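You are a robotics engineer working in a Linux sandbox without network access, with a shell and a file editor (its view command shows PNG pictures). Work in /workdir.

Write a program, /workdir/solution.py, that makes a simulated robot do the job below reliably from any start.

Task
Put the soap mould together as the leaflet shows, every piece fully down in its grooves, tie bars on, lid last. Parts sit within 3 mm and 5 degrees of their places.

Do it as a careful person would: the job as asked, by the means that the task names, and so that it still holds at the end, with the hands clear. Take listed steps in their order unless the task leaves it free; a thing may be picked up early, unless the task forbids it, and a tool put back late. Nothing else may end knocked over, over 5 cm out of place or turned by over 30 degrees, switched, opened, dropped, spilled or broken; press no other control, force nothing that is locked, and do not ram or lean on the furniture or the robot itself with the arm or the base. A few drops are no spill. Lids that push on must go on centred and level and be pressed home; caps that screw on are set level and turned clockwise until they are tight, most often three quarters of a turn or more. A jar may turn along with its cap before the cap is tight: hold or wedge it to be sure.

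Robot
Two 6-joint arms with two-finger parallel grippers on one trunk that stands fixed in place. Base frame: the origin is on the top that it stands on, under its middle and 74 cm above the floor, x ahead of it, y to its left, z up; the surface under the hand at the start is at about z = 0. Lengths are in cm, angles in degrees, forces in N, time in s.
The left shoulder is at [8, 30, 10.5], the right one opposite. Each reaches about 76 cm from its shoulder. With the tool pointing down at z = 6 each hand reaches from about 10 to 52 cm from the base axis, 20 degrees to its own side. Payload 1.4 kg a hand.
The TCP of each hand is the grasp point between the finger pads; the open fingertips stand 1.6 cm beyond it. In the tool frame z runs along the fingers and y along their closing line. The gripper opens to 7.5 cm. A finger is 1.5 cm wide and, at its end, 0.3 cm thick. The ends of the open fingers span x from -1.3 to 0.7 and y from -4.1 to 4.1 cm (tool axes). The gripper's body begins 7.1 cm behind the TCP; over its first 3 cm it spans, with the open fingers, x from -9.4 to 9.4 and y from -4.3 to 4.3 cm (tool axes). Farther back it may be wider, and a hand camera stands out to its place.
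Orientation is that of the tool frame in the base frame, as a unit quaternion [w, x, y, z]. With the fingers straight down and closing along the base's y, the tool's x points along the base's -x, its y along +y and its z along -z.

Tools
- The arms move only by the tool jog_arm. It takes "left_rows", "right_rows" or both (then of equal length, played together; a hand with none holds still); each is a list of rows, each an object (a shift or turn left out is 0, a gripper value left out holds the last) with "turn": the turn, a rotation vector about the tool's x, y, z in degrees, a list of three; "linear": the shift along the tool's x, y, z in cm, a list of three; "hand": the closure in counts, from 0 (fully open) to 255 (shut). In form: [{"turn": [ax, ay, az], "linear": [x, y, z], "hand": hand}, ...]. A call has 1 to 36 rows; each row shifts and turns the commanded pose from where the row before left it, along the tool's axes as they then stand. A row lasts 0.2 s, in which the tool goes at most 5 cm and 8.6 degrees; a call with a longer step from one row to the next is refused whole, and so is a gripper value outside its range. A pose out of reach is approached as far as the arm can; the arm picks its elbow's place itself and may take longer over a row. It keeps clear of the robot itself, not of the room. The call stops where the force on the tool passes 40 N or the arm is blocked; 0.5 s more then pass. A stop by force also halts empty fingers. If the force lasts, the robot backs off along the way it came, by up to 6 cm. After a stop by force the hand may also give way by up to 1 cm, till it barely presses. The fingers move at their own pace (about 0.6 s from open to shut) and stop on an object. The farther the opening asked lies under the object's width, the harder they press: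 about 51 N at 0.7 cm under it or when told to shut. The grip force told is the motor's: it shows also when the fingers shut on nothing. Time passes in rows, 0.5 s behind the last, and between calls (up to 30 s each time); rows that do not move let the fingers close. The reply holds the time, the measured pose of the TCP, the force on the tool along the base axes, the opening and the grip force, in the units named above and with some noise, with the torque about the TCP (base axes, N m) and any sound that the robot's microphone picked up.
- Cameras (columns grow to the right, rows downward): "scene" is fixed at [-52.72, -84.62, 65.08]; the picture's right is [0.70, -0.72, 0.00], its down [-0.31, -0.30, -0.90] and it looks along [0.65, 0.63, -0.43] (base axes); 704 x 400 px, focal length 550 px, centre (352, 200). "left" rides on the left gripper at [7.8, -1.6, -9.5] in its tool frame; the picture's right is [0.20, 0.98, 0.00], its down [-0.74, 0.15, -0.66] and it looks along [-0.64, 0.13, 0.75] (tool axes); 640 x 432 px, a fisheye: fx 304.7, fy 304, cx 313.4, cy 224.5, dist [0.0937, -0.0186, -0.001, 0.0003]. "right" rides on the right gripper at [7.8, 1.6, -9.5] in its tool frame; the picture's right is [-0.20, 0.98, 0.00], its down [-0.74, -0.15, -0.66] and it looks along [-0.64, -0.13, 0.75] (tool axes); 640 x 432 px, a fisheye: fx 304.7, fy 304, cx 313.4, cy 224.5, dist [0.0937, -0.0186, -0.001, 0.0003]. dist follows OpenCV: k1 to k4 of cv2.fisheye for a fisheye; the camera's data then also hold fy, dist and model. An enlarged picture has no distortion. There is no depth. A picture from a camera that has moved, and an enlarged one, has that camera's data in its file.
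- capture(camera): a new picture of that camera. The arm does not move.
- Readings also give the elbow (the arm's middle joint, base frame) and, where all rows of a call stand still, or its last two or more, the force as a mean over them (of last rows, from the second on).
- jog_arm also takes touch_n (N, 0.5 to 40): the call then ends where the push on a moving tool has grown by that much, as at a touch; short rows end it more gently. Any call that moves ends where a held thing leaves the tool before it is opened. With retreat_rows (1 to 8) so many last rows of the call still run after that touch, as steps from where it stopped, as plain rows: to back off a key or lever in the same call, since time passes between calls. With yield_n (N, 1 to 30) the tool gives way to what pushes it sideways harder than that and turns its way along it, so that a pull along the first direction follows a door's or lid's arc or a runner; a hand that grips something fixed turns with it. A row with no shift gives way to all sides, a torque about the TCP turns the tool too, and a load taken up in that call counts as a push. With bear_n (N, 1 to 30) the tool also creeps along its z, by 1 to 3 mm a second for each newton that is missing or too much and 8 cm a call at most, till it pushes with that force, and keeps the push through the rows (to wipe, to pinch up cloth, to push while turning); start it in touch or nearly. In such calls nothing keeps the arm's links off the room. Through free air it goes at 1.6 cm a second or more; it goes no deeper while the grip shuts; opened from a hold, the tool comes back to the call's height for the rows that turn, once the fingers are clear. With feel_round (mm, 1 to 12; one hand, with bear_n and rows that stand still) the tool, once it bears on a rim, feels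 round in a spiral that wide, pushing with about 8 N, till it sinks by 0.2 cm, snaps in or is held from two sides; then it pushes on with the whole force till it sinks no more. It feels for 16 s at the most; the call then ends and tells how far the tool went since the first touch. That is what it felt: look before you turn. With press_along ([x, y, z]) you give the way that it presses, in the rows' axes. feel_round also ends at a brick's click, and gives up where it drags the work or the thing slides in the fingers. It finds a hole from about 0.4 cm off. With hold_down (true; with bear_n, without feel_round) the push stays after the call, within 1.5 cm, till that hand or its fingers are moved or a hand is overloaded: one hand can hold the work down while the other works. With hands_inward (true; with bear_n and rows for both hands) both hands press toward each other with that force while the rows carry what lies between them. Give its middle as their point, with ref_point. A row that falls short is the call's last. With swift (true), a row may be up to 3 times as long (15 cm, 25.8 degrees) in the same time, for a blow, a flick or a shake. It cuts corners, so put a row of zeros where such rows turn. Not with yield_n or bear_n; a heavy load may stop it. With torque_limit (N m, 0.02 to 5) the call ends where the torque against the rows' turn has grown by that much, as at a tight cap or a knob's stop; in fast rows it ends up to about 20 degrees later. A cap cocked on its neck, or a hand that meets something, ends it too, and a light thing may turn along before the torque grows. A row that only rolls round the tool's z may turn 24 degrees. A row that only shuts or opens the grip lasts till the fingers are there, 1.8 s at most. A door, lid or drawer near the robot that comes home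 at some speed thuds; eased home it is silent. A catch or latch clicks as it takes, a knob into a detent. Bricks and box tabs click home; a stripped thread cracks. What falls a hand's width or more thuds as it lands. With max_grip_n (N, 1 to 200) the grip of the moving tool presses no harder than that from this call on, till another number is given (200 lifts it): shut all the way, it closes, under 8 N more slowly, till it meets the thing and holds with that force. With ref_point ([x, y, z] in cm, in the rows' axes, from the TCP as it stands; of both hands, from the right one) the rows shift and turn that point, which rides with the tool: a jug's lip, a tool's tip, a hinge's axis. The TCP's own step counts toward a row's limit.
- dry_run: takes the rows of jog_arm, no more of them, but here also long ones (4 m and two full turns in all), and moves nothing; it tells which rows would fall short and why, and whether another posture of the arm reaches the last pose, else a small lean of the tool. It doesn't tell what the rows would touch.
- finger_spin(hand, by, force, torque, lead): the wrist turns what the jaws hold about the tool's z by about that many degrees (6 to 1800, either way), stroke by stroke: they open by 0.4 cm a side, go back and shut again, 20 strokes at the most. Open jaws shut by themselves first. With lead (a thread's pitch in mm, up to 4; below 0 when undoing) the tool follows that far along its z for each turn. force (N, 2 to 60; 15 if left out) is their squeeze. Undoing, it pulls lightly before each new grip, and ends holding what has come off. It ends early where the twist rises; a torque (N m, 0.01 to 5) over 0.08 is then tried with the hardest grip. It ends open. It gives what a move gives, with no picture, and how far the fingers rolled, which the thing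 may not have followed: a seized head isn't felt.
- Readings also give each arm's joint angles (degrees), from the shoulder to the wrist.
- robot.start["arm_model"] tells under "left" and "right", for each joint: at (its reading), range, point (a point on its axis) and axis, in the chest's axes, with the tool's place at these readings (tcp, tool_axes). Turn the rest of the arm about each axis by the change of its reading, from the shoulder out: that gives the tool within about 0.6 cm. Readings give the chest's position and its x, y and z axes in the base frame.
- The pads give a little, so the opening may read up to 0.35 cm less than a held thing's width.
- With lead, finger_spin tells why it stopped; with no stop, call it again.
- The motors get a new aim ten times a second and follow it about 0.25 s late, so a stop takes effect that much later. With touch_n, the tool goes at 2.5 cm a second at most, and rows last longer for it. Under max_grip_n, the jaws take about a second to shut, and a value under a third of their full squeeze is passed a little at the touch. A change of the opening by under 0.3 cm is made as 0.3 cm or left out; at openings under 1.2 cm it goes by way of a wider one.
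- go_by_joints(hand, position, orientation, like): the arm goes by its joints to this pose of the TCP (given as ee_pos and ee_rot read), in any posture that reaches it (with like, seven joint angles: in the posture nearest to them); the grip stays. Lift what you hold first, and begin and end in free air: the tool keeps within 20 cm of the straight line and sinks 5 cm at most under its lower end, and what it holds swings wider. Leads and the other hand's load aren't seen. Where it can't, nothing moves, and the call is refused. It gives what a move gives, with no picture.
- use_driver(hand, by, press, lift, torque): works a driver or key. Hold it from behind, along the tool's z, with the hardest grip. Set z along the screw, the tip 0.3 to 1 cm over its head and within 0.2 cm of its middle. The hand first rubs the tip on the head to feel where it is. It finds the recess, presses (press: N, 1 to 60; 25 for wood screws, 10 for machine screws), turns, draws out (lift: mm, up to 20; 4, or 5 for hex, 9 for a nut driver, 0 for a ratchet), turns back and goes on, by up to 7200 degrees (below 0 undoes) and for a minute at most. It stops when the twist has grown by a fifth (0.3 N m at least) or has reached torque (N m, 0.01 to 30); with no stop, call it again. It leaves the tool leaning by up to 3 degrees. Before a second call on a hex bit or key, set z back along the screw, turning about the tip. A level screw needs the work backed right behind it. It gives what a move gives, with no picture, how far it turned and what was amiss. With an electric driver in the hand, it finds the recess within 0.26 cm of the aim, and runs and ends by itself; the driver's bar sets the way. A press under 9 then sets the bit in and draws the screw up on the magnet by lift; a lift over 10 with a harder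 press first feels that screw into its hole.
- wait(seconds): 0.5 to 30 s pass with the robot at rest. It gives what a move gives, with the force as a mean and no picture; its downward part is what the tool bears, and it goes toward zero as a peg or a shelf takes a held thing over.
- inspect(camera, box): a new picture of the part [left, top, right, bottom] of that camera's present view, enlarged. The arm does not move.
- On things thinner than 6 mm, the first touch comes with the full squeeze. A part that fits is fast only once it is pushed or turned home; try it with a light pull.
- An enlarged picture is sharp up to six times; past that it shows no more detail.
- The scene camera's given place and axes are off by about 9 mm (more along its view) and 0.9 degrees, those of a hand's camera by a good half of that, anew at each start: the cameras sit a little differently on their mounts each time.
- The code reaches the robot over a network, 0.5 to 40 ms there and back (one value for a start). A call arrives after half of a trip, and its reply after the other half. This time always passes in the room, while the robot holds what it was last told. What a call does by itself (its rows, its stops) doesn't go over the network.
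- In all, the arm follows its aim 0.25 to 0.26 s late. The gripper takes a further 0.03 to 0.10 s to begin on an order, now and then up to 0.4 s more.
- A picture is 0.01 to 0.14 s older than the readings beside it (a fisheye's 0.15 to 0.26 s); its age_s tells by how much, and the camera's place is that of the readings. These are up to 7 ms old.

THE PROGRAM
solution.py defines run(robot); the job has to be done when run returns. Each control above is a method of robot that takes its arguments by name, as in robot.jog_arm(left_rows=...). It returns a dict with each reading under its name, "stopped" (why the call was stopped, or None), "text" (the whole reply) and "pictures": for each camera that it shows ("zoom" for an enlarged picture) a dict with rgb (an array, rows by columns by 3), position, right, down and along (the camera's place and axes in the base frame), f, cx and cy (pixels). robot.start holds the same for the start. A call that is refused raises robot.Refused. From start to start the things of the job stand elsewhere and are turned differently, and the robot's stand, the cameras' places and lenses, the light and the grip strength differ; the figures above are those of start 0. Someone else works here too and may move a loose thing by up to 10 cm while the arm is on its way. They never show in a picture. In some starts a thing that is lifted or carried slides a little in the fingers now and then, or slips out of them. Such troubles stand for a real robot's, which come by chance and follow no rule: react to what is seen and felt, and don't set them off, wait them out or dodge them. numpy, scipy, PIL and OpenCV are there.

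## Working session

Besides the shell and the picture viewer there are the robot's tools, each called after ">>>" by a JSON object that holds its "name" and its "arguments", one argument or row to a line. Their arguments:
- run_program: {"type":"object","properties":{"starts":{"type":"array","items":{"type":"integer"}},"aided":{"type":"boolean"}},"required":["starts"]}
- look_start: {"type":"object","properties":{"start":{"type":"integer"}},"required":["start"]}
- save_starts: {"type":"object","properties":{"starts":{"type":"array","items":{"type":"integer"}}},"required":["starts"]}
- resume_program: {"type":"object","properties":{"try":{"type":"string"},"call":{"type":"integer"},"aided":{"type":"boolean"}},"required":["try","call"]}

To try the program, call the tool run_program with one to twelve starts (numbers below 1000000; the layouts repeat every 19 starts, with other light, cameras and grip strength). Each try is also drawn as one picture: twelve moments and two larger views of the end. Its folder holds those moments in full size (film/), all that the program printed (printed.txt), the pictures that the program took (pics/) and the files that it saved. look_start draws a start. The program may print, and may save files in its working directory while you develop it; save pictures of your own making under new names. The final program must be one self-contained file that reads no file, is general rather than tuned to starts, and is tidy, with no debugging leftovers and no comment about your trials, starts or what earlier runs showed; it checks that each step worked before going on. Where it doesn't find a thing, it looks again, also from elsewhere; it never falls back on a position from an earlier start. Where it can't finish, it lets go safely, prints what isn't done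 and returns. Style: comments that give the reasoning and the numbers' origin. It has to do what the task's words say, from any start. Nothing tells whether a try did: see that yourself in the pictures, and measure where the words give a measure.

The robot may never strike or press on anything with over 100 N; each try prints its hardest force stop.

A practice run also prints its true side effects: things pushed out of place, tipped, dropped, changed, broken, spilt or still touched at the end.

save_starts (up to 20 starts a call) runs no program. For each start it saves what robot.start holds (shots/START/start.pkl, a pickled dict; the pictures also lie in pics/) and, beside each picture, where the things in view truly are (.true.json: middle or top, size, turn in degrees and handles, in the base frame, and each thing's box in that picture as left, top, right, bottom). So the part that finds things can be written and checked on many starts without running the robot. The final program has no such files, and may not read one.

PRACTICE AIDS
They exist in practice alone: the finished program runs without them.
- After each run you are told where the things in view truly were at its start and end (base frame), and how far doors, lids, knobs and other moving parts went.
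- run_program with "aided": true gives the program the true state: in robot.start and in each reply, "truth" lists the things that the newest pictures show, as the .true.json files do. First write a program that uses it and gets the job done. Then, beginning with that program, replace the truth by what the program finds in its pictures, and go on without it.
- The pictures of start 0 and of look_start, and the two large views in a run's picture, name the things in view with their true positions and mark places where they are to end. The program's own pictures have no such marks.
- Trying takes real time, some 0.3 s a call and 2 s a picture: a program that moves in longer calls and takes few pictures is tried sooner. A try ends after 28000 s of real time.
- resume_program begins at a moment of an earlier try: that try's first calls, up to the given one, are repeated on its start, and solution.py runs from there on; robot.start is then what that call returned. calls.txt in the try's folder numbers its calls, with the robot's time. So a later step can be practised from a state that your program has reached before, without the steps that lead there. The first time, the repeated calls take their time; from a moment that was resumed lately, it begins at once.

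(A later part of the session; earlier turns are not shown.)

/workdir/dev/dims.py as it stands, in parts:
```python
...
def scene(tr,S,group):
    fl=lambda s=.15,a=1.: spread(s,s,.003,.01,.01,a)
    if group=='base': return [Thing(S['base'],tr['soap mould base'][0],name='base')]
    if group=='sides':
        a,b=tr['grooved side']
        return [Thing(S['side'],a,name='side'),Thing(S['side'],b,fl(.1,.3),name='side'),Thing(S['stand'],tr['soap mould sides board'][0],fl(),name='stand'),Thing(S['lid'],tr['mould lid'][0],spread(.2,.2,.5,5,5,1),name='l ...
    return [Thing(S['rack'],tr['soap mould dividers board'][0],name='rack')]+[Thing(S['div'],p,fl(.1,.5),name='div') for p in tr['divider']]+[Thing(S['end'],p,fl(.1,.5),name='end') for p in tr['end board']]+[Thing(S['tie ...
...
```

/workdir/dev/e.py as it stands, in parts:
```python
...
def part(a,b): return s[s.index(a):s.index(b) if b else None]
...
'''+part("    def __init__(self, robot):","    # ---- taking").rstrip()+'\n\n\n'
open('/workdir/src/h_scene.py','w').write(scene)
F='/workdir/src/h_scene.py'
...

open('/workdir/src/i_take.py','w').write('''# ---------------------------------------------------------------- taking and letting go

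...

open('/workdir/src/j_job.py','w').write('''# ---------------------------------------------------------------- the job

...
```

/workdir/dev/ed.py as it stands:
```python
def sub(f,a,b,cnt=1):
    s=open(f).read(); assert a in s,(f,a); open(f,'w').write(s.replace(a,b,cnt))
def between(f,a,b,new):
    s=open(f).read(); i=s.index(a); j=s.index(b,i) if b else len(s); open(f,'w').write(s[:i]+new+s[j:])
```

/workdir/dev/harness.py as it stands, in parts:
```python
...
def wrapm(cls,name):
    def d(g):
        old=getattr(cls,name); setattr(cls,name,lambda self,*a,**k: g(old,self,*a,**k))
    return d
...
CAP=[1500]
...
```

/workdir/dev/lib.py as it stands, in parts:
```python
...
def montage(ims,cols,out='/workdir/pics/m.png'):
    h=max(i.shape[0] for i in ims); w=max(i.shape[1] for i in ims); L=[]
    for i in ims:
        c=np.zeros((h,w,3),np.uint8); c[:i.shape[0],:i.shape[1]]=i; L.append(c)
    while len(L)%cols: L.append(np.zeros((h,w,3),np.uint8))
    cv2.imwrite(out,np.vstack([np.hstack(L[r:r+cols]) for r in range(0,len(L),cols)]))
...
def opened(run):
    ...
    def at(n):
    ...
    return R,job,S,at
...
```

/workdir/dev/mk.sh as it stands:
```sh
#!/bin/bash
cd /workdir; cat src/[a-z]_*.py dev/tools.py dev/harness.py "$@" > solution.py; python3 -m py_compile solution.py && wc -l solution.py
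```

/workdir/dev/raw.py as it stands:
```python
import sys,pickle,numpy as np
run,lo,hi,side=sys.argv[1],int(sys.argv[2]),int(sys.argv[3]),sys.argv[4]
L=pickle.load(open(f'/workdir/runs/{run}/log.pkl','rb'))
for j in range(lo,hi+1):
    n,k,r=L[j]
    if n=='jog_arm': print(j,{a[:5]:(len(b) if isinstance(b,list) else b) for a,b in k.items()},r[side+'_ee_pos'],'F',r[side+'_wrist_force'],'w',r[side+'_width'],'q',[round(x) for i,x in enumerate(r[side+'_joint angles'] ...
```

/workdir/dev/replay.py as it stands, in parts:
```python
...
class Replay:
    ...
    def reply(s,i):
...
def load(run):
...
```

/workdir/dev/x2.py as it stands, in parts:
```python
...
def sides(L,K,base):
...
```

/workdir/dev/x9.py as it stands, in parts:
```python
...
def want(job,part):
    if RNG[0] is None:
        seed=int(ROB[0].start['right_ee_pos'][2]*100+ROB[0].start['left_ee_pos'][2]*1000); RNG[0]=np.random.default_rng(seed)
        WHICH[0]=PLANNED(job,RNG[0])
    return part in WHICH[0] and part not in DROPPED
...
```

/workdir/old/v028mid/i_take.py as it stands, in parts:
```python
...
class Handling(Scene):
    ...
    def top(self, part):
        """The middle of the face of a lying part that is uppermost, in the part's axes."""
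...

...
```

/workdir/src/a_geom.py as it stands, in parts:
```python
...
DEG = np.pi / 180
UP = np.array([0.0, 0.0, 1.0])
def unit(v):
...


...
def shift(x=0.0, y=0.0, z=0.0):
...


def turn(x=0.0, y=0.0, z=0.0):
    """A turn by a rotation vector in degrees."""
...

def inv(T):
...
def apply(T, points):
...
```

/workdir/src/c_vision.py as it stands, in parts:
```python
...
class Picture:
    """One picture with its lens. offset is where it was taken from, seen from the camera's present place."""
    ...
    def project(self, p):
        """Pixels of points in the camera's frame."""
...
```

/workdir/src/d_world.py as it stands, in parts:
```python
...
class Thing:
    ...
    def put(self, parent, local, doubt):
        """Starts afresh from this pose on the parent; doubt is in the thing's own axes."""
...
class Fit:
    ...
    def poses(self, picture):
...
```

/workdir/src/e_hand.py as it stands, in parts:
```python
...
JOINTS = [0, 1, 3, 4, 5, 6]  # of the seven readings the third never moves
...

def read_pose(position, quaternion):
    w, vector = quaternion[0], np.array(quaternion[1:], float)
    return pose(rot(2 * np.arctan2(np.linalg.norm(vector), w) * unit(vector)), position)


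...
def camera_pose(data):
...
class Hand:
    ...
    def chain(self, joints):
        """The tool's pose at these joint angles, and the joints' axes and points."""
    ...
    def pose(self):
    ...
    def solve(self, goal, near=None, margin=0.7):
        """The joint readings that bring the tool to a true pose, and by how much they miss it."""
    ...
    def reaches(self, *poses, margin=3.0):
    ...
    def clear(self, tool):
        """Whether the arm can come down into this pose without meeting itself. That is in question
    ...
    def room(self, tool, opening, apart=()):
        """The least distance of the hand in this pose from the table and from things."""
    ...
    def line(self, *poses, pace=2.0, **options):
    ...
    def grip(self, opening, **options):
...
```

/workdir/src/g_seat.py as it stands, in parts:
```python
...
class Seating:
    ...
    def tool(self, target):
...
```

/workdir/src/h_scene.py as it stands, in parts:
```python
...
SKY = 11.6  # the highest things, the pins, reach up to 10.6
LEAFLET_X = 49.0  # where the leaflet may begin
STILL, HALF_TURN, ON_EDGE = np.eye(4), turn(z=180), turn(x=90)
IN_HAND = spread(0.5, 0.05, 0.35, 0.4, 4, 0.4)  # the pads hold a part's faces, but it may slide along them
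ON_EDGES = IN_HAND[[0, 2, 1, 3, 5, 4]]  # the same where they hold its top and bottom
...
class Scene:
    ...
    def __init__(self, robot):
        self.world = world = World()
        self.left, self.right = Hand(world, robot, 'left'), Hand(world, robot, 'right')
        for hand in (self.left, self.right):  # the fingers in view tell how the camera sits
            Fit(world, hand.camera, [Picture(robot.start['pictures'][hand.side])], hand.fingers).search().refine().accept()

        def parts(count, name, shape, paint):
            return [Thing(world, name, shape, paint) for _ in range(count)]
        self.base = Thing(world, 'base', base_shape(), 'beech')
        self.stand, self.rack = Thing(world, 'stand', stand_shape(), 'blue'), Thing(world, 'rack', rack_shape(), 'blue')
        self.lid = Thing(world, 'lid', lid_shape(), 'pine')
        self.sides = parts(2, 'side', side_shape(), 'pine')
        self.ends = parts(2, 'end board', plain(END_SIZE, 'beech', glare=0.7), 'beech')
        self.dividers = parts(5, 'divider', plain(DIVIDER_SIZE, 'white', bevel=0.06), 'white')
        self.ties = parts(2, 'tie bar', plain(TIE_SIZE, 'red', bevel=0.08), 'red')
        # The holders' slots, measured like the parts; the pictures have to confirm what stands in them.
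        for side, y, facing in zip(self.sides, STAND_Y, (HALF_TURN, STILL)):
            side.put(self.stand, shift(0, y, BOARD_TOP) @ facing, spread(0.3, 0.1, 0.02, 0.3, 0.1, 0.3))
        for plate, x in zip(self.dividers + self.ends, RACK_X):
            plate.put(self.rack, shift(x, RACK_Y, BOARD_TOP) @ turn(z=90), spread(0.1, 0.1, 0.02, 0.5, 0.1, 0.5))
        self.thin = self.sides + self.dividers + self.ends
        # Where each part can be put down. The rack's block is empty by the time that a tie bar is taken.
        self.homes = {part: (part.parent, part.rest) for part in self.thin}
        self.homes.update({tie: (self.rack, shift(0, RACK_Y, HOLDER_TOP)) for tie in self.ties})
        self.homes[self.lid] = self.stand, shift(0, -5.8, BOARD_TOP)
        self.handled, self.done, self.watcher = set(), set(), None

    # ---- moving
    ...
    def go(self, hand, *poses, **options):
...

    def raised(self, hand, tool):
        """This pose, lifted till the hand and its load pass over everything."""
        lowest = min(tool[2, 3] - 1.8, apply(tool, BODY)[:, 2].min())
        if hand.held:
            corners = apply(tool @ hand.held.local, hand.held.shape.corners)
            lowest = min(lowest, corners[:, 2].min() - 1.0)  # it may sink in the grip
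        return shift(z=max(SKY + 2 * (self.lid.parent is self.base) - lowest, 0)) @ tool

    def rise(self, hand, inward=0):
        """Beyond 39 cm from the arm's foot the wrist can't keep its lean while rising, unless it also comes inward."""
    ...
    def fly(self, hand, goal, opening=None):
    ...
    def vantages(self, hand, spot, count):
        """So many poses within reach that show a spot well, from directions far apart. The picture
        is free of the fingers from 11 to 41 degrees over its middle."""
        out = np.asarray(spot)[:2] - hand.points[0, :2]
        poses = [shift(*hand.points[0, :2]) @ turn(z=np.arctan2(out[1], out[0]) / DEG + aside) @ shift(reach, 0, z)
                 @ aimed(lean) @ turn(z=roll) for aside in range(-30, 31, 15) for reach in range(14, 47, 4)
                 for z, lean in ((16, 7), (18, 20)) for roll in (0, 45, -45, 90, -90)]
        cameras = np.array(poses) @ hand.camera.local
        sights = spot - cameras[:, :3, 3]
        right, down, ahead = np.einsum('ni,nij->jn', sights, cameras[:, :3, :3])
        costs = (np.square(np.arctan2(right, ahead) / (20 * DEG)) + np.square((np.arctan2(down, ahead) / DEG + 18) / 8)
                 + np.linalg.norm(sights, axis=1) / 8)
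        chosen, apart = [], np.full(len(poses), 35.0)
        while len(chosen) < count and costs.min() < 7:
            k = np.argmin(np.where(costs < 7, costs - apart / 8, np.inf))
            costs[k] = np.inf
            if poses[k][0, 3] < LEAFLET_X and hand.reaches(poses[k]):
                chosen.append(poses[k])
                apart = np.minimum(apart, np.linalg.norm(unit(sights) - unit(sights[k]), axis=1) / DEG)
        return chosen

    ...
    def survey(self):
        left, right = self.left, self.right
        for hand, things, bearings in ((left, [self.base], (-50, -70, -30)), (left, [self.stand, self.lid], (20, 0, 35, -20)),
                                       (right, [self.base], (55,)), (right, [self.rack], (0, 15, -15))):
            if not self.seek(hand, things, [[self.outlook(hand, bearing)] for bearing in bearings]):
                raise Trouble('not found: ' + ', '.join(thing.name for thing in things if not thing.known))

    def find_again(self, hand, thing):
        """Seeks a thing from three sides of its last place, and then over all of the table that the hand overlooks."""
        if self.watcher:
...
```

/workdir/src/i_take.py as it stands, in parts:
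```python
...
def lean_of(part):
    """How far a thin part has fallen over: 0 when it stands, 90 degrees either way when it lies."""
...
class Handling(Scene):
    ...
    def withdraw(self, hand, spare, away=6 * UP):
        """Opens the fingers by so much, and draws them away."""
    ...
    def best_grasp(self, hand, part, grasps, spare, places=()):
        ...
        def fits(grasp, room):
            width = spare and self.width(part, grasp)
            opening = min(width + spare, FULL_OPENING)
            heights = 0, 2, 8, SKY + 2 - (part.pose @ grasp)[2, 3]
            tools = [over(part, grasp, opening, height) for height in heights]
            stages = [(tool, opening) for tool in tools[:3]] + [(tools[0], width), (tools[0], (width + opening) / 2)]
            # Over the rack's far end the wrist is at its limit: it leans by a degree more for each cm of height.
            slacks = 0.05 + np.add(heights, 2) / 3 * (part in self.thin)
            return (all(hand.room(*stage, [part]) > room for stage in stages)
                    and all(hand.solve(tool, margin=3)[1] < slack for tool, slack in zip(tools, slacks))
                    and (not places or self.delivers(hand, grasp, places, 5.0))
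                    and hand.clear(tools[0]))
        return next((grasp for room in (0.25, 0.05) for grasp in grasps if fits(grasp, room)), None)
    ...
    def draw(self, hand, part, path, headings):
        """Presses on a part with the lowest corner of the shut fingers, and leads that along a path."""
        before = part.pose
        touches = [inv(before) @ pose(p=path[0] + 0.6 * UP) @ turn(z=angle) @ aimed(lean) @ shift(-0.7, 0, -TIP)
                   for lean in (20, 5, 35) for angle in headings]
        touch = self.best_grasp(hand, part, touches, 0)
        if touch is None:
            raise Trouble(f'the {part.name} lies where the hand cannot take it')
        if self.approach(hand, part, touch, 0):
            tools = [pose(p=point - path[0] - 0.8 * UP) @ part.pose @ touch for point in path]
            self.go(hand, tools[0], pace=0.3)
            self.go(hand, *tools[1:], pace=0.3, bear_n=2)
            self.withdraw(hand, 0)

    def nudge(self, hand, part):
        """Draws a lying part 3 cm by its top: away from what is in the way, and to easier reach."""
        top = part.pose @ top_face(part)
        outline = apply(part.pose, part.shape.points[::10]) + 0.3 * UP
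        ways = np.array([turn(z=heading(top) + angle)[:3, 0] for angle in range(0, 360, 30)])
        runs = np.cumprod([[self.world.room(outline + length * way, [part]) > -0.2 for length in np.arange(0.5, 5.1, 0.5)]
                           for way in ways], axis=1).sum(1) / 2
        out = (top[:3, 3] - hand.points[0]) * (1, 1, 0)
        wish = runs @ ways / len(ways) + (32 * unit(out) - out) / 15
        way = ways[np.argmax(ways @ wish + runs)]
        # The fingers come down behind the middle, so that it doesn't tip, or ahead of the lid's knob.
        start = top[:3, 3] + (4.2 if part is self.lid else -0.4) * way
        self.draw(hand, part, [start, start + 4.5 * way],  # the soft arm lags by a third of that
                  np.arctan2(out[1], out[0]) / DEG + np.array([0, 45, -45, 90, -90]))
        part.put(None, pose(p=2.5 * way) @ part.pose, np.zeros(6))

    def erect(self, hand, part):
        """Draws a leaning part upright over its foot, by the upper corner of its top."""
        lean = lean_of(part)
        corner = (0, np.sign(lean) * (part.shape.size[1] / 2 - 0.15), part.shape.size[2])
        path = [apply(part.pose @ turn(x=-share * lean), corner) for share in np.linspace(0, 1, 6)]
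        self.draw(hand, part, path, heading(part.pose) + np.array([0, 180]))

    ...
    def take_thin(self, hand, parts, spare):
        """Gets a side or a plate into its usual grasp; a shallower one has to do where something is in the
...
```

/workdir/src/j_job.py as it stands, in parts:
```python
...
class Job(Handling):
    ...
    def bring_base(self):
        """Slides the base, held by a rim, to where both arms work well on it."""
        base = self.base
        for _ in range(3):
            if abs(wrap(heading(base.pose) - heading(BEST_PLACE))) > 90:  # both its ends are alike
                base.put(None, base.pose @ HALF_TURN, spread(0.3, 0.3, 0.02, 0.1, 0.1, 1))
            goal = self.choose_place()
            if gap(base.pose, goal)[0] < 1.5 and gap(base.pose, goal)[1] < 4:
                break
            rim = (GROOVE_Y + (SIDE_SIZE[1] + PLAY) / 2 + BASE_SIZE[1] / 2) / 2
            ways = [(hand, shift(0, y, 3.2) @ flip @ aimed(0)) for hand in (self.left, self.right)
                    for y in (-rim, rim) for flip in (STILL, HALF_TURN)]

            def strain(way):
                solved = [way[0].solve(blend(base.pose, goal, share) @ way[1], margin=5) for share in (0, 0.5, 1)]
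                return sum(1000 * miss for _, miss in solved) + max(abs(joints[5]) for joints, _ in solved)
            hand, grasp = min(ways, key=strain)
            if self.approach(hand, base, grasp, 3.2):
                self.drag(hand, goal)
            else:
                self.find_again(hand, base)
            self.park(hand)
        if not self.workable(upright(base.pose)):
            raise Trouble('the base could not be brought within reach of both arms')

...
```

View /workdir/pics/m.png

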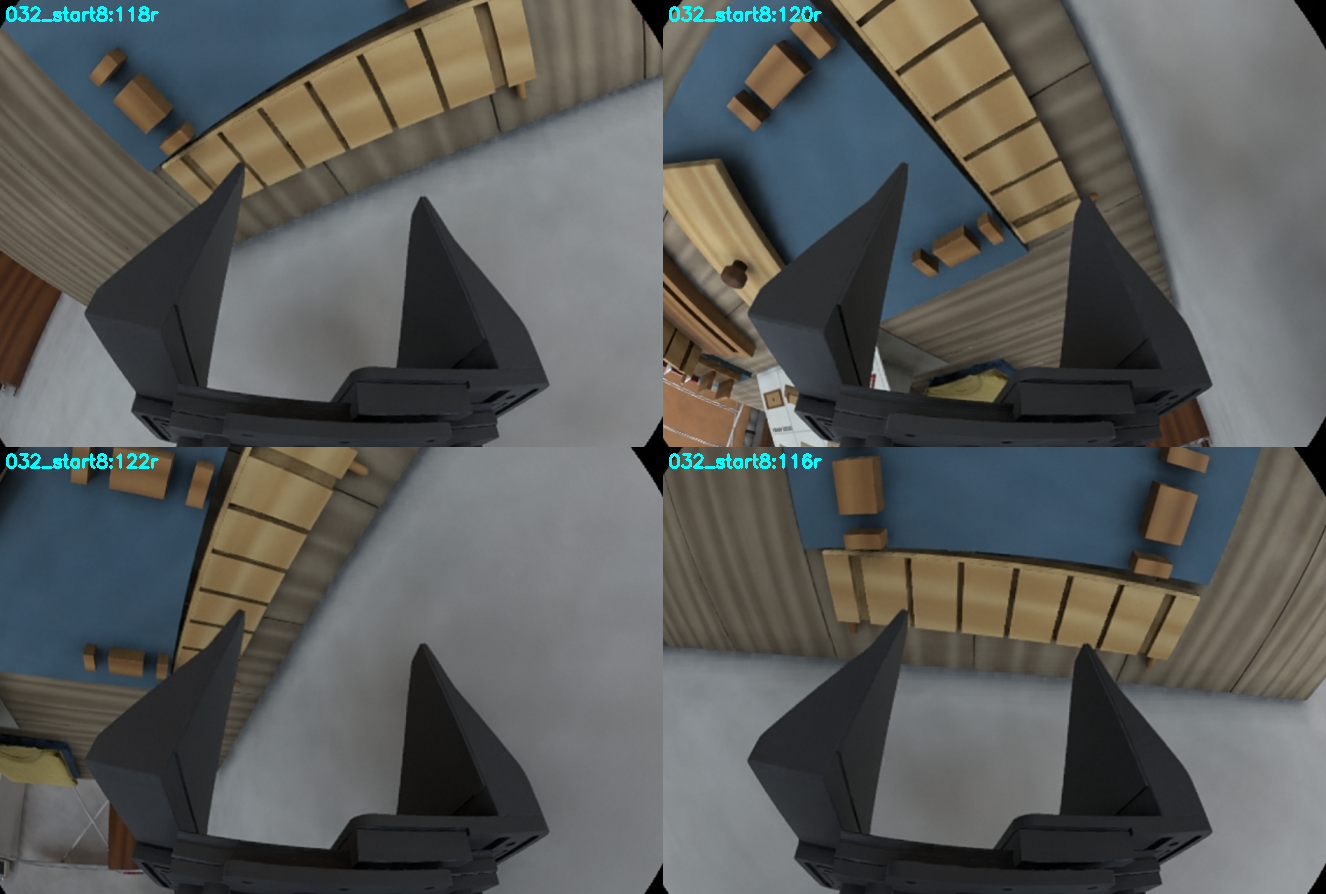

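```bash
cd /workdir; OMP_NUM_THREADS=1 python3 - <<'E'
import sys; sys.path.insert(0,'dev')
from lib import *
L=pickle.load(open('runs/032_start8/log.pkl','rb'))
job=opened('032_start8')[1]; h=job.left
print('wrist pts in tool',apply(inv(h.home_tool),h.points[3:]))
for n in(115,117,119,121,123,130):
    r=L[n][2]
    if 'left_joint angles' in r:
        q=np.array(r['left_joint angles'])[JOINTS]*DEG; T,ax,P=h.chain(q); print(n,T[:3,3],P[3],P[4],P[5])
for f in sorted(glob.glob('runs/0[23]*/log.pkl')):
    L=pickle.load(open(f,'rb')); m={}
    for s,h in(('left',job.left),('right',job.right)):
        Y=[(abs(h.chain(np.array(r[s+'_joint angles'])[JOINTS]*DEG)[2][3:5,1]).max(),i) for i,(n,a,r) in enumerate(L) if s+'_joint angles' in r]
        m[s]='%.1f@%d'%max(Y)
    print(f.split('/')[1],m['left'],m['right'],end=' | ')
E
```

```text
wrist pts in tool [[ -4.4   -0.05 -24.03]
 [ -8.36  -0.04 -16.63]
 [ -4.4   -0.   -13.1 ]]
115 [37.07 54.37 16.02] [35.21 56.49 40.29] [38.84 59.79 33.49] [36.28 57.49 29.46]
117 [33.72 57.68 15.97] [33.69 57.99 40.4 ] [37.32 61.66 33.79] [35.   59.33 29.63]
119 [36.03 60.61 15.8 ] [36.6  55.41 39.67] [40.43 58.59 32.92] [37.81 56.42 28.85]
121 [23.8  60.73 18.78] [23.34 53.87 42.16] [27.13 59.1  36.82] [25.61 57.34 32.05]
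123 [31.02 60.02 14.3 ] [33.3  60.43 38.7 ] [36.18 63.65 31.51] [33.94 60.6  27.8 ]
130 [28.91 60.42 16.12] [31.1  60.03 40.5 ] [34.03 63.54 33.46] [31.88 60.6  29.61]
020_start0 55.6@85 42.4@504 | 020_start2 48.1@73 43.9@407 | 020_start4 51.5@81 45.3@438 | 020_start6 57.5@75 40.5@434 | 021_start2 37.5@167 43.0@167 | 021_start6 41.4@189 47.1@183 | 022_start0 55.7@72 54.8@498 | 022_start10 53.0@84 50.0@550 | 022_start18 44.6@102 51.8@492 | 022_start2 48.1@82 47.9@488 | 022_start3 56.2@50 43.3@406 | 022_start6 51.8@42 38.2@78 | 023_start0 49.7@62 34.5@27 | 023_start2 42.1@64 39.2@27 | 023_start3 50.6@65 33.3@26 | 023_start4 45.9@63 32.7@49 | 023_start5 42.2@74 43.4@25 | 023_start9 39.2@67 42.7@29 | 024_start0 55.5@74 42.5@487 | 024_start10 53.0@75 45.1@472 | 024_start18 44.8@87 51.8@571 | 024_start5 45.5@89 54.0@384 | 024_start7 56.2@87 40.5@1067 | 024_start8 55.3@70 38.3@495 | 025_start0 29.7@2 40.5@2 | 026_start0 55.7@73 42.7@484 | 026_start12 56.1@66 35.9@417 | 026_start15 61.6@86 36.4@492 | 026_start18 44.6@84 48.0@407 | 026_start7 56.0@98 41.8@808 | 026_start8 55.0@79 42.2@422 | 027_start11 54.1@67 40.3@382 | 027_start13 53.7@98 44.2@436 | 027_start14 55.8@92 41.5@552 | 027_start16 47.0@76 48.9@451 | 027_start17 60.2@73 38.1@509 | 027_start9 45.4@91 52.7@416 | 028_start1 54.4@72 37.2@90 | 028_start3 56.2@77 36.9@98 | 028_start4 50.6@143 37.0@218 | 028_start6 57.6@105 38.6@270 | 029_start1 37.2@47 37.4@47 | 029_start3 36.9@9 30.3@9 | 029_start4 38.1@45 30.0@22 | 029_start6 37.3@43 37.8@43 | 030_start4 50.5@110 52.4@598 | 031_start1 56.1@68 42.7@659 | 031_start2 48.2@75 45.1@379 | 031_start3 56.1@38 36.5@382 | 031_start6 57.7@59 38.5@47 | 032_start2 51.0@119 49.7@628 | 032_start3 57.4@79 47.0@601 | 032_start6 60.5@245 38.7@303 | 032_start8 63.6@123 38.0@102 | 
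```

```bash
cd /workdir; rm -f pics/m.png; python3 - <<'E'
import cv2,glob,numpy as np
ims=[]
for k in range(19):
    f=glob.glob(f'shots/{k}/pics/*scene.png')[0]; im=cv2.resize(cv2.imread(f),None,fx=.5,fy=.5,interpolation=cv2.INTER_AREA); cv2.putText(im,str(k),(5,20),0,.7,(0,255,255),2); ims.append(im)
ims.append(ims[0]*0)
cv2.imwrite('pics/m.png',np.vstack([np.hstack(ims[r:r+4]) for r in range(0,20,4)]))
E
```

```text
(no output)
```

View /workdir/pics/m.png

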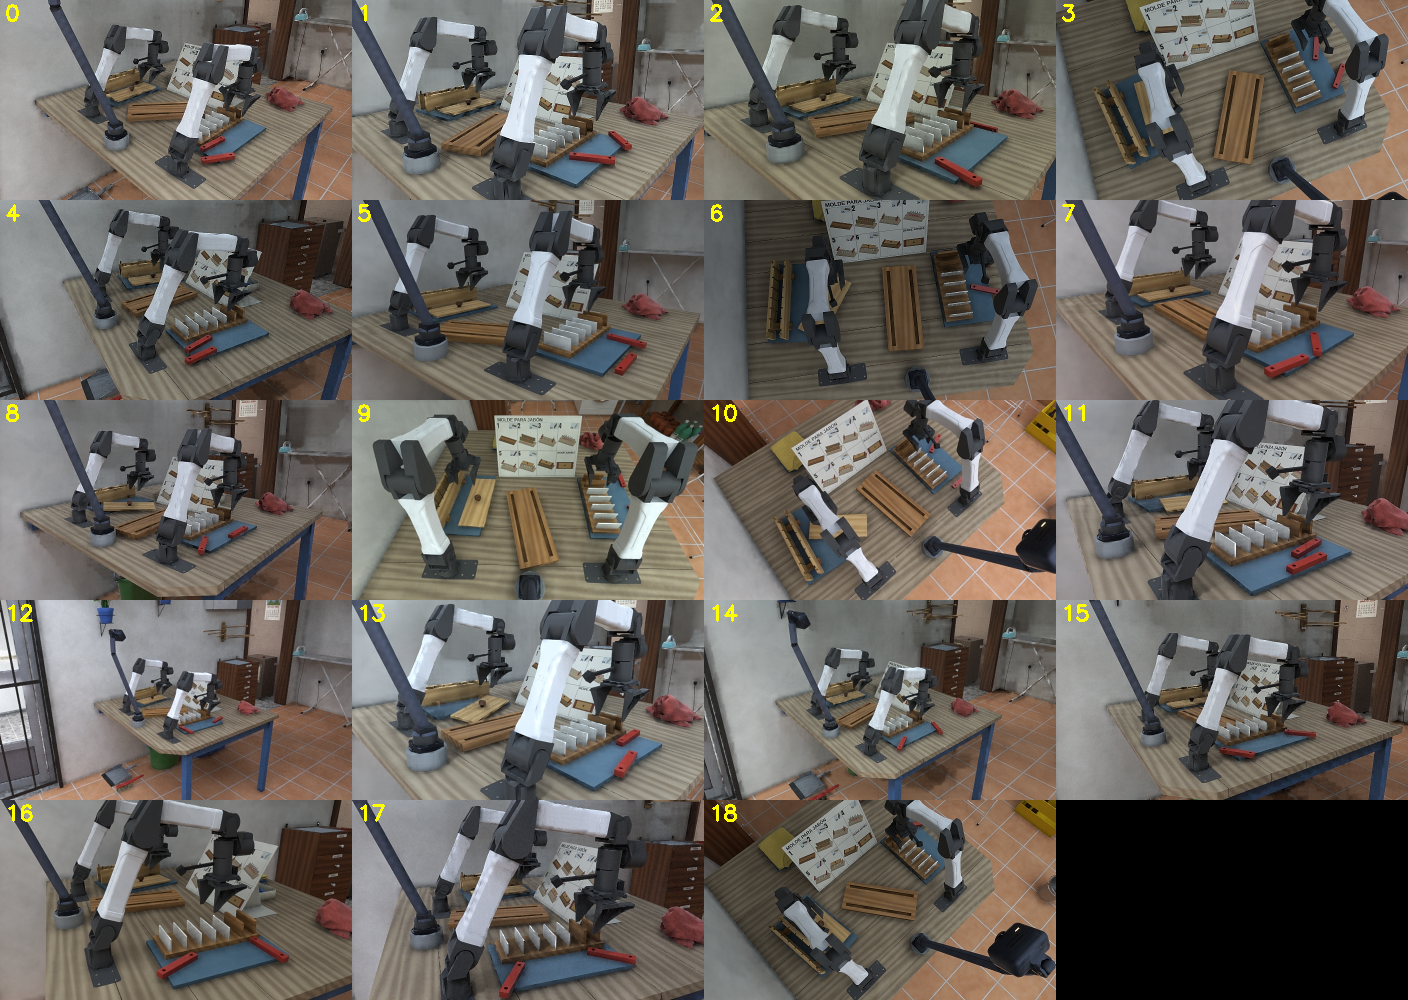

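```bash
cd /workdir; rm -f pics/m.png; OMP_NUM_THREADS=1 python3 - <<'E'
import sys; sys.path.insert(0,'dev')
from lib import *
ims=[]
for run,n in(('026_start15',86),('027_start17',73),('032_start8',70),('032_start6',60),('027_start14',92),('027_start9',91)):
    R=Replay(run); L=R.L
    k=[i for i in range(n-12,n+3) if L[i][0]=='capture' and L[i][1]['camera']=='left']
    k=max(k,key=lambda i:L[i][2]['pictures']['left']['position'][1]+L[i][2]['pictures']['left']['position'][2])
    d=R.reply(k)['pictures']['left']; p=Picture(d); C=camera_pose(d)
    try:
        _,job,S,at=opened(run); h,p=at(k); C=h.camera.pose
    except Exception as e: print('raw',e)
    X,Y=np.meshgrid(np.arange(10,65,.125),np.arange(80,35,-.125))
    px=p.project(apply(inv(C),np.dstack([X,Y,0*X])))
    im=cv2.remap(p.rgb[...,::-1].copy(),px.astype(np.float32),None,cv2.INTER_LINEAR)
    for y in(55,60,65,70,75): cv2.line(im,(0,int((80-y)*8)),(440,int((80-y)*8)),(0,255,255)); cv2.putText(im,str(y),(0,int((80-y)*8)-2),0,.4,(0,255,255))
    cv2.putText(im,run,(60,14),0,.5,(255,255,0)); ims.append(im)
    print(run,L[n][2].get('left_ee_pos'),L[n][2].get('left_joint angles'))
montage(ims,3)
E
```

```text
026_start15 [36.19, 58.29, 10.48] [-44.2, 29.3, 0.0, 71.2, 68.9, 77.1, -42.9]
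027_start17 [33.47, 58.51, 16.14] [-46.4, 20.1, 0.0, 72.1, 71.0, 79.2, -41.0]
032_start8 [35.83, 47.61, 7.51] [-31.5, 8.8, 0.0, 106.2, 46.7, 81.0, -27.7]
032_start6 [36.62, 49.25, 16.02] [-27.9, 23.2, 0.0, 67.9, 83.2, 89.3, -40.8]
027_start14 [34.88, 54.08, 7.75] [-40.6, 14.8, 0.0, 98.4, 49.7, 78.6, -40.3]
027_start9 [36.94, 42.87, 17.76] [-23.7, 14.0, 0.0, 75.8, 79.1, 82.2, -21.3]
```

View /workdir/pics/m.png

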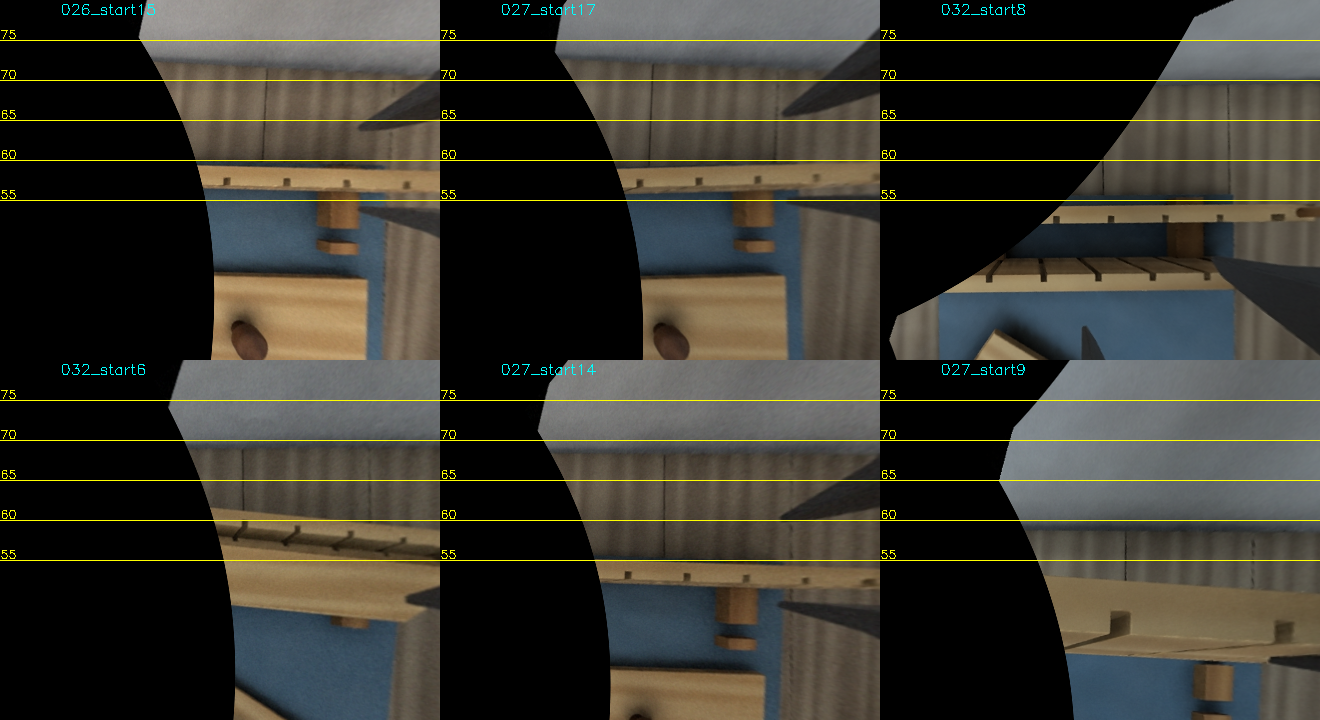

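```bash
cd /workdir; cat dev/ed.py; python3 - <<'E'
import sys; sys.path.insert(0,'dev')
from ed import *
sub('src/h_scene.py',"LEAFLET_X = 49.0  # where the leaflet may begin\n","LEAFLET_X = 49.0  # where the leaflet may begin\nWALL_Y = 26.0  # from the stand's middle to the wall on its left\n")
sub('src/h_scene.py',"        self.handled, self.done, self.watcher = set(), set(), None\n","        self.handled, self.done, self.watcher, self.wall = set(), set(), None, None\n")
sub('src/h_scene.py',"    def raised(self, hand, tool):","""    def off_wall(self, tool):
        \"\"\"Whether the fingers, the camera and the wrist, each up to 6 cm round, keep 3 cm from the wall.\"\"\"
        return apply(tool, [(0, 0, 0), (7.8, 0, -9.5), (-8.4, 0, -16.6)])[:, 1].max() + 9 < self.wall

    def raised(self, hand, tool):""")
sub('src/h_scene.py',"if poses[k][0, 3] < LEAFLET_X and hand.reaches(poses[k]):","if poses[k][0, 3] < LEAFLET_X and self.off_wall(poses[k]) and hand.reaches(poses[k]):")
sub('src/h_scene.py',"""if not thing.known))

    def find_again""","""if not thing.known))
        self.wall = self.stand.pose[1, 3] + WALL_Y

    def find_again""")
sub('src/i_take.py',"""            return (all(hand.room(*stage, [part]) > room for stage in stages)
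""","""            return (all(hand.room(*stage, [part]) > room for stage in stages) and all(map(self.off_wall, tools))
""")
sub('src/i_take.py',"""            tools = [pose(p=point - path[0] - 0.8 * UP) @ part.pose @ touch for point in path]
            self.go(hand, tools[0], pace=0.3)
            self.go(hand, *tools[1:], pace=0.3, bear_n=2)
            self.withdraw(hand, 0)
""","""            # They are led 9 mm under its top, which the soft arm turns into about 3 N.
            self.go(hand, *[pose(p=point - path[0] - 1.5 * UP) @ part.pose @ touch for point in path], pace=0.3)
            self.withdraw(hand, 0)
""")
sub('src/i_take.py',"""by the upper corner of its top.\"\"\"
        lean = lean_of(part)
        corner = (0, np.sign(lean) * (part.shape.size[1] / 2 - 0.15), part.shape.size[2])
        path = [apply(part.pose @ turn(x=-share * lean), corner) for share in np.linspace(0, 1, 6)]
""","""hooked by the lower half of its top.\"\"\"
        lean = lean_of(part)
        hook = (0, np.sign(lean) * (0.3 - part.shape.size[1] / 2), part.shape.size[2])
        path = [apply(part.pose @ turn(x=-share * lean), hook) for share in np.linspace(0, 1.2, 7)]
""")
sub('src/j_job.py',"""        base = self.base
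        for _ in range(3):""","""        base = self.base
        for _ in range(5):""")
E
cat > dev/x10.py <<'E'
CAP[0]=260
E
dev/mk.sh dev/x9.py dev/x10.py
```

```text
def sub(f,a,b,cnt=1):
    s=open(f).read(); assert a in s,(f,a); open(f,'w').write(s.replace(a,b,cnt))
def between(f,a,b,new):
    s=open(f).read(); i=s.index(a); j=s.index(b,i) if b else len(s); open(f,'w').write(s[:i]+new+s[j:])
2266 solution.py
```

```bash
cd /workdir; python3 - <<'E'
import sys; sys.path.insert(0,'dev')
from ed import *
sub('src/i_take.py',"hook = (0, np.sign(lean) * (0.3 - part.shape.size[1] / 2), part.shape.size[2])","hook = (0, -0.4 * np.sign(lean), part.shape.size[2])  # the fingers' edge then meets the middle of it")
sub('src/i_take.py',"hooked by the lower half of its top.","hooked by its top.")
E
dev/mk.sh dev/x9.py dev/x10.py
```

```text
2266 solution.py
```

>>> {"name": "run_program", "arguments": {
  "starts": [6],
  "aided": true
}}

```text
start 6: the program ran to its end; ended at 270 s after 140 calls; force stops 0; side effects: none; picture: runs/033_start6/film.png
truly, at the start (base frame, cm): soap mould base middle [30.6, 1.1, 1.3], turned -4.0 degrees; grooved side middle [40.4, 55.0, 6.0], turned -6.0 degrees; grooved side middle [39.8, 49.5, 6.0], turned 174.0 degrees; mould lid middle [35.8, 34.0, 3.4], turned -34.0 degrees; end board middle [50.9, -22.4, 4.4], turned 0.0 degrees; end board middle [46.3, -22.3, 4.4], turned 0.0 degrees; divider middle [41.7, -22.3, 4.2], turned 0.0 degrees; divider middle [37.1, -22.3, 4.2], turned 0.0 degrees; divider middle [32.5, -22.2, 4.2], turned 0.0 degrees; divider middle [27.9, -22.2, 4.2], turned 0.0 degrees; divider middle [23.3, -22.1, 4.2], turned 0.0 degrees; tie bar middle [33.3, -36.2, 2.2], turned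 -20.0 degrees; tie bar middle [50.2, -40.3, 0.8], turned -85.0 degrees; soap mould dividers board middle [36.8, -27.3, 1.5], turned -90.0 degrees; soap mould sides board middle [39.3, 45.0, 1.5], turned -96.0 degrees; leaflet middle [64.5, 7.0, 13.3], turned -90.0 degrees
truly, at the end (base frame, cm): soap mould base middle [28.5, 5.7, 1.3], turned -34.0 degrees; grooved side middle [40.3, 61.6, 1.3], turned -6.0 degrees; grooved side middle [25.8, 1.6, 5.8], turned 146.0 degrees; mould lid middle [35.8, 34.0, 3.4], turned -34.0 degrees; end board middle [50.9, -22.4, 4.4], turned 0.0 degrees; end board middle [46.3, -22.3, 4.4], turned 0.0 degrees; divider middle [41.7, -22.3, 4.2], turned 0.0 degrees; divider middle [37.1, -22.3, 4.2], turned 0.0 degrees; divider middle [32.5, -22.2, 4.2], turned 0.0 degrees; divider middle [27.9, -22.2, 4.2], turned 0.0 degrees; divider middle [23.3, -22.1, 4.2], turned 0.0 degrees; tie bar middle [33.3, -36.2, 2.2], turned -20.0 degrees; tie bar middle [50.2, -40.3, 0.8], turned -85.0 degrees; soap mould sides board middle [39.3, 45.0, 1.5], turned -96.0 degrees; soap mould dividers board middle [36.8, -27.3, 1.5], turned -90.0 degrees
DROP 51 side 2 []
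Trying again: the side slipped out
FIND 52 58 side True lean 0 err [-0.08 -0.04  0.08] tilt 0/0
DROP 109 side 4 [([40.3, 61.6, 1.3], -6.0, 102)]
Trying again: the side slipped out
FIND 110 116 side False lean -80 err [-0.1   0.12 -0.06] tilt 100/102
FIND 116 122 side False lean -80 err [-0.15  0.08  0.02] tilt 100/102
NUDGE 122
STOPPED 133 stopped in row 22 (left hand): the arm was blocked (forearm on something outside); the commanded pose is now the measured one
Trying again: the left arm was stopped (stopped in row 22 (left hand): the arm was blocked (forearm on something outside); the commanded pose is now the measured one)
STOPPED 134 stopped in row 4 (left hand): the arm was blocked; the commanded pose is now the measured one
Stopped, because the left arm was stopped (stopped in row 4 (left hand): the arm was blocked; the commanded pose is now the measured one). Not done: side, clearing the left hand, end board, end board, divider, divider, divider, divider, divider, tie bar, tie bar, clearing the right hand, lid, clearing the left hand, clearing the right hand
STOPPED 137 stopped in row 5 (left hand): the arm was blocked; the commanded pose is now the measured one
The left hand could not be cleared, because the left arm was stopped (stopped in row 5 (left hand): the arm was blocked; the commanded pose is now the measured one).
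B(28,5,-34) s+58
```

```bash
cd /workdir; python3 dev/raw.py 033_start6 122 140 left; grep -n "best\|approach" runs/033_start6/note.txt | tail -4; OMP_NUM_THREADS=1 python3 - <<'E'
import sys; sys.path.insert(0,'dev')
from lib import *
R,job,S,at=opened('033_start6'); L=R.L; h=job.left
for n in range(123,140):
    r=L[n][2]
    if 'left_joint angles' in r:
        q=np.array(r['left_joint angles'])[JOINTS]*DEG; T,ax,P=h.chain(q); print(n,T[:3,3],'z',T[:3,2],P[3],P[4],[l for l in r['text'].split('\n') if 'leant' in l])
E
```

```text
123 {'left_': 7} [40.68, 60.1, 13.89] F [-4.5, -4.1, -3.8] w 0.0 q [-42, 40, 47, 79, 77, -42] 
124 {'left_': 2} [40.69, 60.18, 12.68] F [-0.1, -1.1, 0.5] w 0.0 q [-42, 41, 48, 78, 76, -43] 
126 {'left_': 4} [40.71, 60.2, 7.78] F [1.4, 1.0, 1.2] w 0.0 q [-43, 40, 61, 67, 76, -43] 
128 {'left_': 5} [40.7, 60.24, 5.04] F [-0.1, 0.2, 0.6] w 0.0 q [-43, 40, 67, 61, 75, -43] 
130 {'left_': 5} [40.68, 60.2, 4.86] F [-0.1, -0.6, 0.8] w 0.0 q [-43, 40, 68, 60, 75, -43] 
131 {'left_': 5} [40.55, 60.06, 4.9] F [0.3, -0.9, 2.4] w 0.0 q [-43, 40, 67, 62, 75, -43] 
132 {'left_': 5} [40.88, 60.26, 4.59] F [1.4, -1.8, 2.7] w 0.0 q [-43, 40, 68, 60, 75, -43] 
133 {'left_': 22} [38.95, 58.71, 4.92] F [-2.1, -3.3, -0.4] w 0.0 q [-43, 42, 63, 70, 75, -48] stopped in row 22 (left hand): the arm was blocked
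134 {'left_': 6} [38.39, 58.08, 7.21] F [-0.2, 0.0, 0.3] w 0.0 q [-43, 42, 58, 78, 75, -48] stopped in row 4 (left hand): the arm was blocked;
135 {'left_': 2} [38.53, 58.38, 6.0] F [2.3, -0.2, 1.3] w 0.0 q [-43, 42, 60, 75, 75, -48] 
136 {'left_': 6} [38.53, 58.38, 6.0] F [1.2, -0.7, 1.5] w 1.0 q [-43, 42, 60, 75, 75, -48] 
137 {'left_': 5} [37.62, 57.89, 9.7] F [0.5, 0.9, -0.2] w 1.0 q [-43, 42, 53, 84, 75, -48] stopped in row 5 (left hand): the arm was blocked;
138 {'right': 2} [37.63, 57.89, 9.71] F [0.3, 0.0, 0.2] w 1.0 q [-43, 42, 53, 84, 75, -48] 
139 {'right': 6} [37.63, 57.89, 9.71] F [0.9, 0.1, 0.1] w 1.0 q [-43, 42, 53, 84, 75, -48] 
140 {'right': 2} [37.63, 57.89, 9.71] F [0.4, 0.8, 0.1] w 1.0 q [-43, 42, 53, 84, 75, -48] 
97:  best 116 side [] of 70 lean -80
104:  best 122 side [] of 70 lean -80
106:  best 122 side [2] of 15 lean -80
113:  approach 132 side True [-0.32 -0.07 -0.13 -0.34 -0.34  0.25] grasp [ 0.32 -2.95  2.91] 160
123 [40.65 60.1  13.93] z [ 0.34 -0.   -0.94] [37.83 58.8  38.25] [42.05 62.61 32.07] []
124 [40.64 60.23 12.7 ] z [ 0.33 -0.03 -0.94] [38.16 59.5  37.07] [42.22 63.23 30.74] []
126 [40.69 60.22  7.79] z [ 0.32 -0.05 -0.95] [38.44 59.86 32.19] [42.42 63.52 25.77] ['the left forearm leant on something, up to 15 N']
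128 [40.72 60.26  5.05] z [ 0.32 -0.05 -0.95] [38.34 59.87 29.43] [42.33 63.56 23.04] ['the left forearm leant on something, up to 11 N']
130 [40.72 60.23  4.89] z [ 0.32 -0.05 -0.94] [38.36 59.89 29.27] [42.34 63.57 22.87] ['the left forearm leant on something, up to 14 N']
131 [40.55 60.08  4.92] z [ 0.31 -0.06 -0.95] [38.47 59.99 29.33] [42.38 63.6  22.84] ['the left forearm leant on something, up to 15 N']
132 [40.84 60.3   4.55] z [ 0.32 -0.05 -0.94] [38.45 59.98 28.93] [42.43 63.66 22.53] ['the left forearm leant on something, up to 15 N']
133 [38.93 58.76  4.92] z [ 0.23 -0.15 -0.96] [39.   60.48 29.38] [42.28 63.51 22.28] ['the left forearm leant on something, up to 40 N']
134 [38.37 58.06  7.2 ] z [ 0.2  -0.17 -0.96] [39.12 60.49 31.59] [42.2  63.32 24.31] ['the left forearm leant on something, up to 15 N']
135 [38.48 58.42  5.97] z [ 0.21 -0.17 -0.96] [39.02 60.61 30.39] [42.15 63.51 23.16] ['the left forearm leant on something, up to 13 N']
136 [38.48 58.42  5.98] z [ 0.21 -0.17 -0.96] [39.02 60.61 30.39] [42.15 63.51 23.16] ['the left forearm leant on something, up to 6 N']
137 [37.63 57.91  9.7 ] z [ 0.2  -0.18 -0.96] [38.54 60.48 34.07] [41.54 63.3  26.75] ['the left forearm leant on something, up to 10 N']
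138 [37.63 57.91  9.7 ] z [ 0.2  -0.18 -0.96] [38.54 60.48 34.07] [41.54 63.3  26.75] []
139 [37.63 57.91  9.7 ] z [ 0.2  -0.18 -0.96] [38.54 60.48 34.07] [41.54 63.3  26.75] []
```

```bash
cd /workdir; python3 - <<'E'
import json,glob
W={15:72,17:72,8:69.3,6:69,14:68.3,9:59}
for k in range(19):
    T={}
    for f in glob.glob(f'shots/{k}/pics/*.true.json'):
        d=json.load(open(f)); d=d if isinstance(d,list) else d.get('things',d)
        for o in d: T[o['name']]=o
    g=lambda n:T[n]['centre'][:2] if n in T else None
    print(k,'wall',W.get(k),'stand',g('soap mould sides board'),'rack',g('soap mould dividers board'),'leaflet',g('leaflet'))
E
cat dev/tg.py
```

```text
0 wall None stand [35.1, 42.3] rack [36.5, -26.5] leaflet [64.5, 7.0]
1 wall None stand [42.5, 43.4] rack [36.5, -27.5] leaflet [64.5, 7.0]
2 wall None stand [34.9, 36.1] rack [36.5, -31.5] leaflet [64.5, 2.0]
3 wall None stand [40.7, 44.2] rack [36.1, -26.0] leaflet [64.5, 7.0]
4 wall None stand [39.6, 39.7] rack [36.5, -31.5] leaflet [64.5, 2.0]
5 wall None stand [34.9, 34.1] rack [36.5, -36.5] leaflet [64.5, -3.0]
6 wall 69 stand [39.3, 45.0] rack [36.8, -27.3] leaflet [64.5, 7.0]
7 wall None stand [34.7, 43.8] rack [36.5, -26.5] leaflet [63.8, 7.4]
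8 wall 69.3 stand [36.9, 42.3] rack [36.5, -26.5] leaflet [64.5, 7.0]
9 wall 59 stand [37.0, 33.2] rack [36.5, -36.5] leaflet [64.3, -2.7]
10 wall None stand [39.9, 39.9] rack [36.5, -31.5] leaflet [64.5, 2.0]
11 wall None stand [34.5, 41.5] rack [36.5, -26.5] leaflet [64.5, 7.0]
12 wall None stand [36.2, 44.0] rack [35.4, -24.1] leaflet [64.5, 7.0]
13 wall None stand [34.9, 41.1] rack [38.1, -26.9] leaflet [64.5, 7.0]
14 wall 68.3 stand [34.8, 42.9] rack [36.5, -26.5] leaflet [64.5, 7.0]
15 wall 72 stand [35.9, 48.8] rack [36.6, -22.5] leaflet [64.5, 12.0]
16 wall None stand [34.6, 34.9] rack [37.7, -37.5] leaflet [64.5, -3.0]
17 wall 72 stand [34.9, 47.7] rack [33.9, -23.8] leaflet [59.5, 12.0]
18 wall None stand [39.3, 33.7] rack [36.5, -36.5] leaflet [64.5, -3.0]
# standing grasps in all layouts
from lib import *
import glob
class Dry(Fake):
    def dry_run(s,**k): return {'text':''}
for n in range(19):
    run=sorted(glob.glob('/workdir/runs/02[0-7]_start%d'%n))
    if not run: print(n,'no run'); continue
    run=os.path.basename(run[-1]); R=Replay(run); job=Job(Dry(R.start)); S=pickle.load(open(R.dir+'/snaps.pkl','rb'))
    ks=sorted(S); 
    for k in ks:
        try: restore(job,S[k])
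        except Exception as e: print(e); break
        if job.rack.known and job.stand.known: break
    out=[]
    t0=time.time()
    for hand,parts,spare in ((job.left,job.sides,2.2),(job.right,job.ends+job.dividers,1.8)):
        for part in parts:
            G=[shift(z=z)@g for z in (0,.7,1.4,2) for g in job.usual_grasps(hand,part)]
            r=job.best_grasp(hand,part,G,spare); out.append(([j for j,g in enumerate(G) if g is r]+[None])[0])
            part.forget()
    print(run,out,'%.1fs'%(time.time()-t0),'stand',round(heading(job.stand.pose)),'rack',round(heading(job.rack.pose)),flush=True)
```

```bash
cd /workdir; python3 - <<'E'
import sys; sys.path.insert(0,'dev')
from ed import *
sub('src/h_scene.py',"WALL_Y = 26.0  # from the stand's middle to the wall on its left","WALL_Y = 23.0  # the least distance from the stand's middle to the wall on its left")
between('src/h_scene.py',"    def off_wall(","    def raised(","""    def off_wall(self, hand, tool):
        \"\"\"Whether the fingers, the camera and the wrist, each about 5 cm round, keep 3 cm from the wall.\"\"\"
        wrist = hand.chain(hand.solve(tool)[0])[2][4]
        return max(wrist[1], tool[1, 3], (tool @ hand.camera.local)[1, 3]) + 8 < self.wall

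""")
sub('src/h_scene.py',"if poses[k][0, 3] < LEAFLET_X and self.off_wall(poses[k]) and hand.reaches(poses[k]):","if poses[k][0, 3] < LEAFLET_X and hand.reaches(poses[k]) and self.off_wall(hand, poses[k]):")
sub('src/i_take.py',""" and all(map(self.off_wall, tools))
""","\n")
sub('src/i_take.py',"""                    and hand.clear(tools[0]))""","""                    and (part.parent is not None or self.off_wall(hand, tools[0]))
                    and hand.clear(tools[0]))""")
sub('src/i_take.py',"""        wish = runs @ ways / len(ways) + (32 * unit(out) - out) / 15
""","""        wish = runs @ ways / len(ways) + (32 * unit(out) - out) / 15
        runs[top[1, 3] + 4.5 * ways[:, 1] > self.wall - 10] = 0
""")
E
cat > dev/x10.py <<'E'
CAP[0]=330
def PLANNED(job,rng): return [job.sides[0]]
@wrapm(Job,'erect')
def _(old,s,hand,part):
    r=old(s,hand,part); return r
E
cat > dev/x11.py <<'E'
# ======== experiment: the first side is let go leaning / lying
CAP[0]=420
def leaned(job,lean,dy,z):
    h=job.left; job.take_thin(h,job.sides,2.2); p=h.held; board,home=job.homes[p]
    sgn=np.sign((board.pose@home)[1,1])
    place=board.pose@shift(y=dy,z=z)@home@turn(x=-sgn*lean)
    job.fly(h,shift(z=3)@place@inv(p.local)); job.go(h,place@inv(p.local),pace=.5)
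    h.held=None; p.put(None,p.pose,np.zeros(6)); h.grip(h.opening+1.0); job.go(h,h.pose@shift(z=-6)); job.rise(h)
_s2=Job.steps
def steps3(job):
    S=_s2(job); k=int(ROB[0].start['left_ee_pos'][2]*100)%2
    a=(30,0,1.0) if k else (-50,-3,3.5)
    print('LEAN',a)
    return S[:2]+[('x',lambda:leaned(job,*a))]+S[2:4]
Job.steps=steps3
E
dev/mk.sh dev/x11.py
```

```text
2248 solution.py
```

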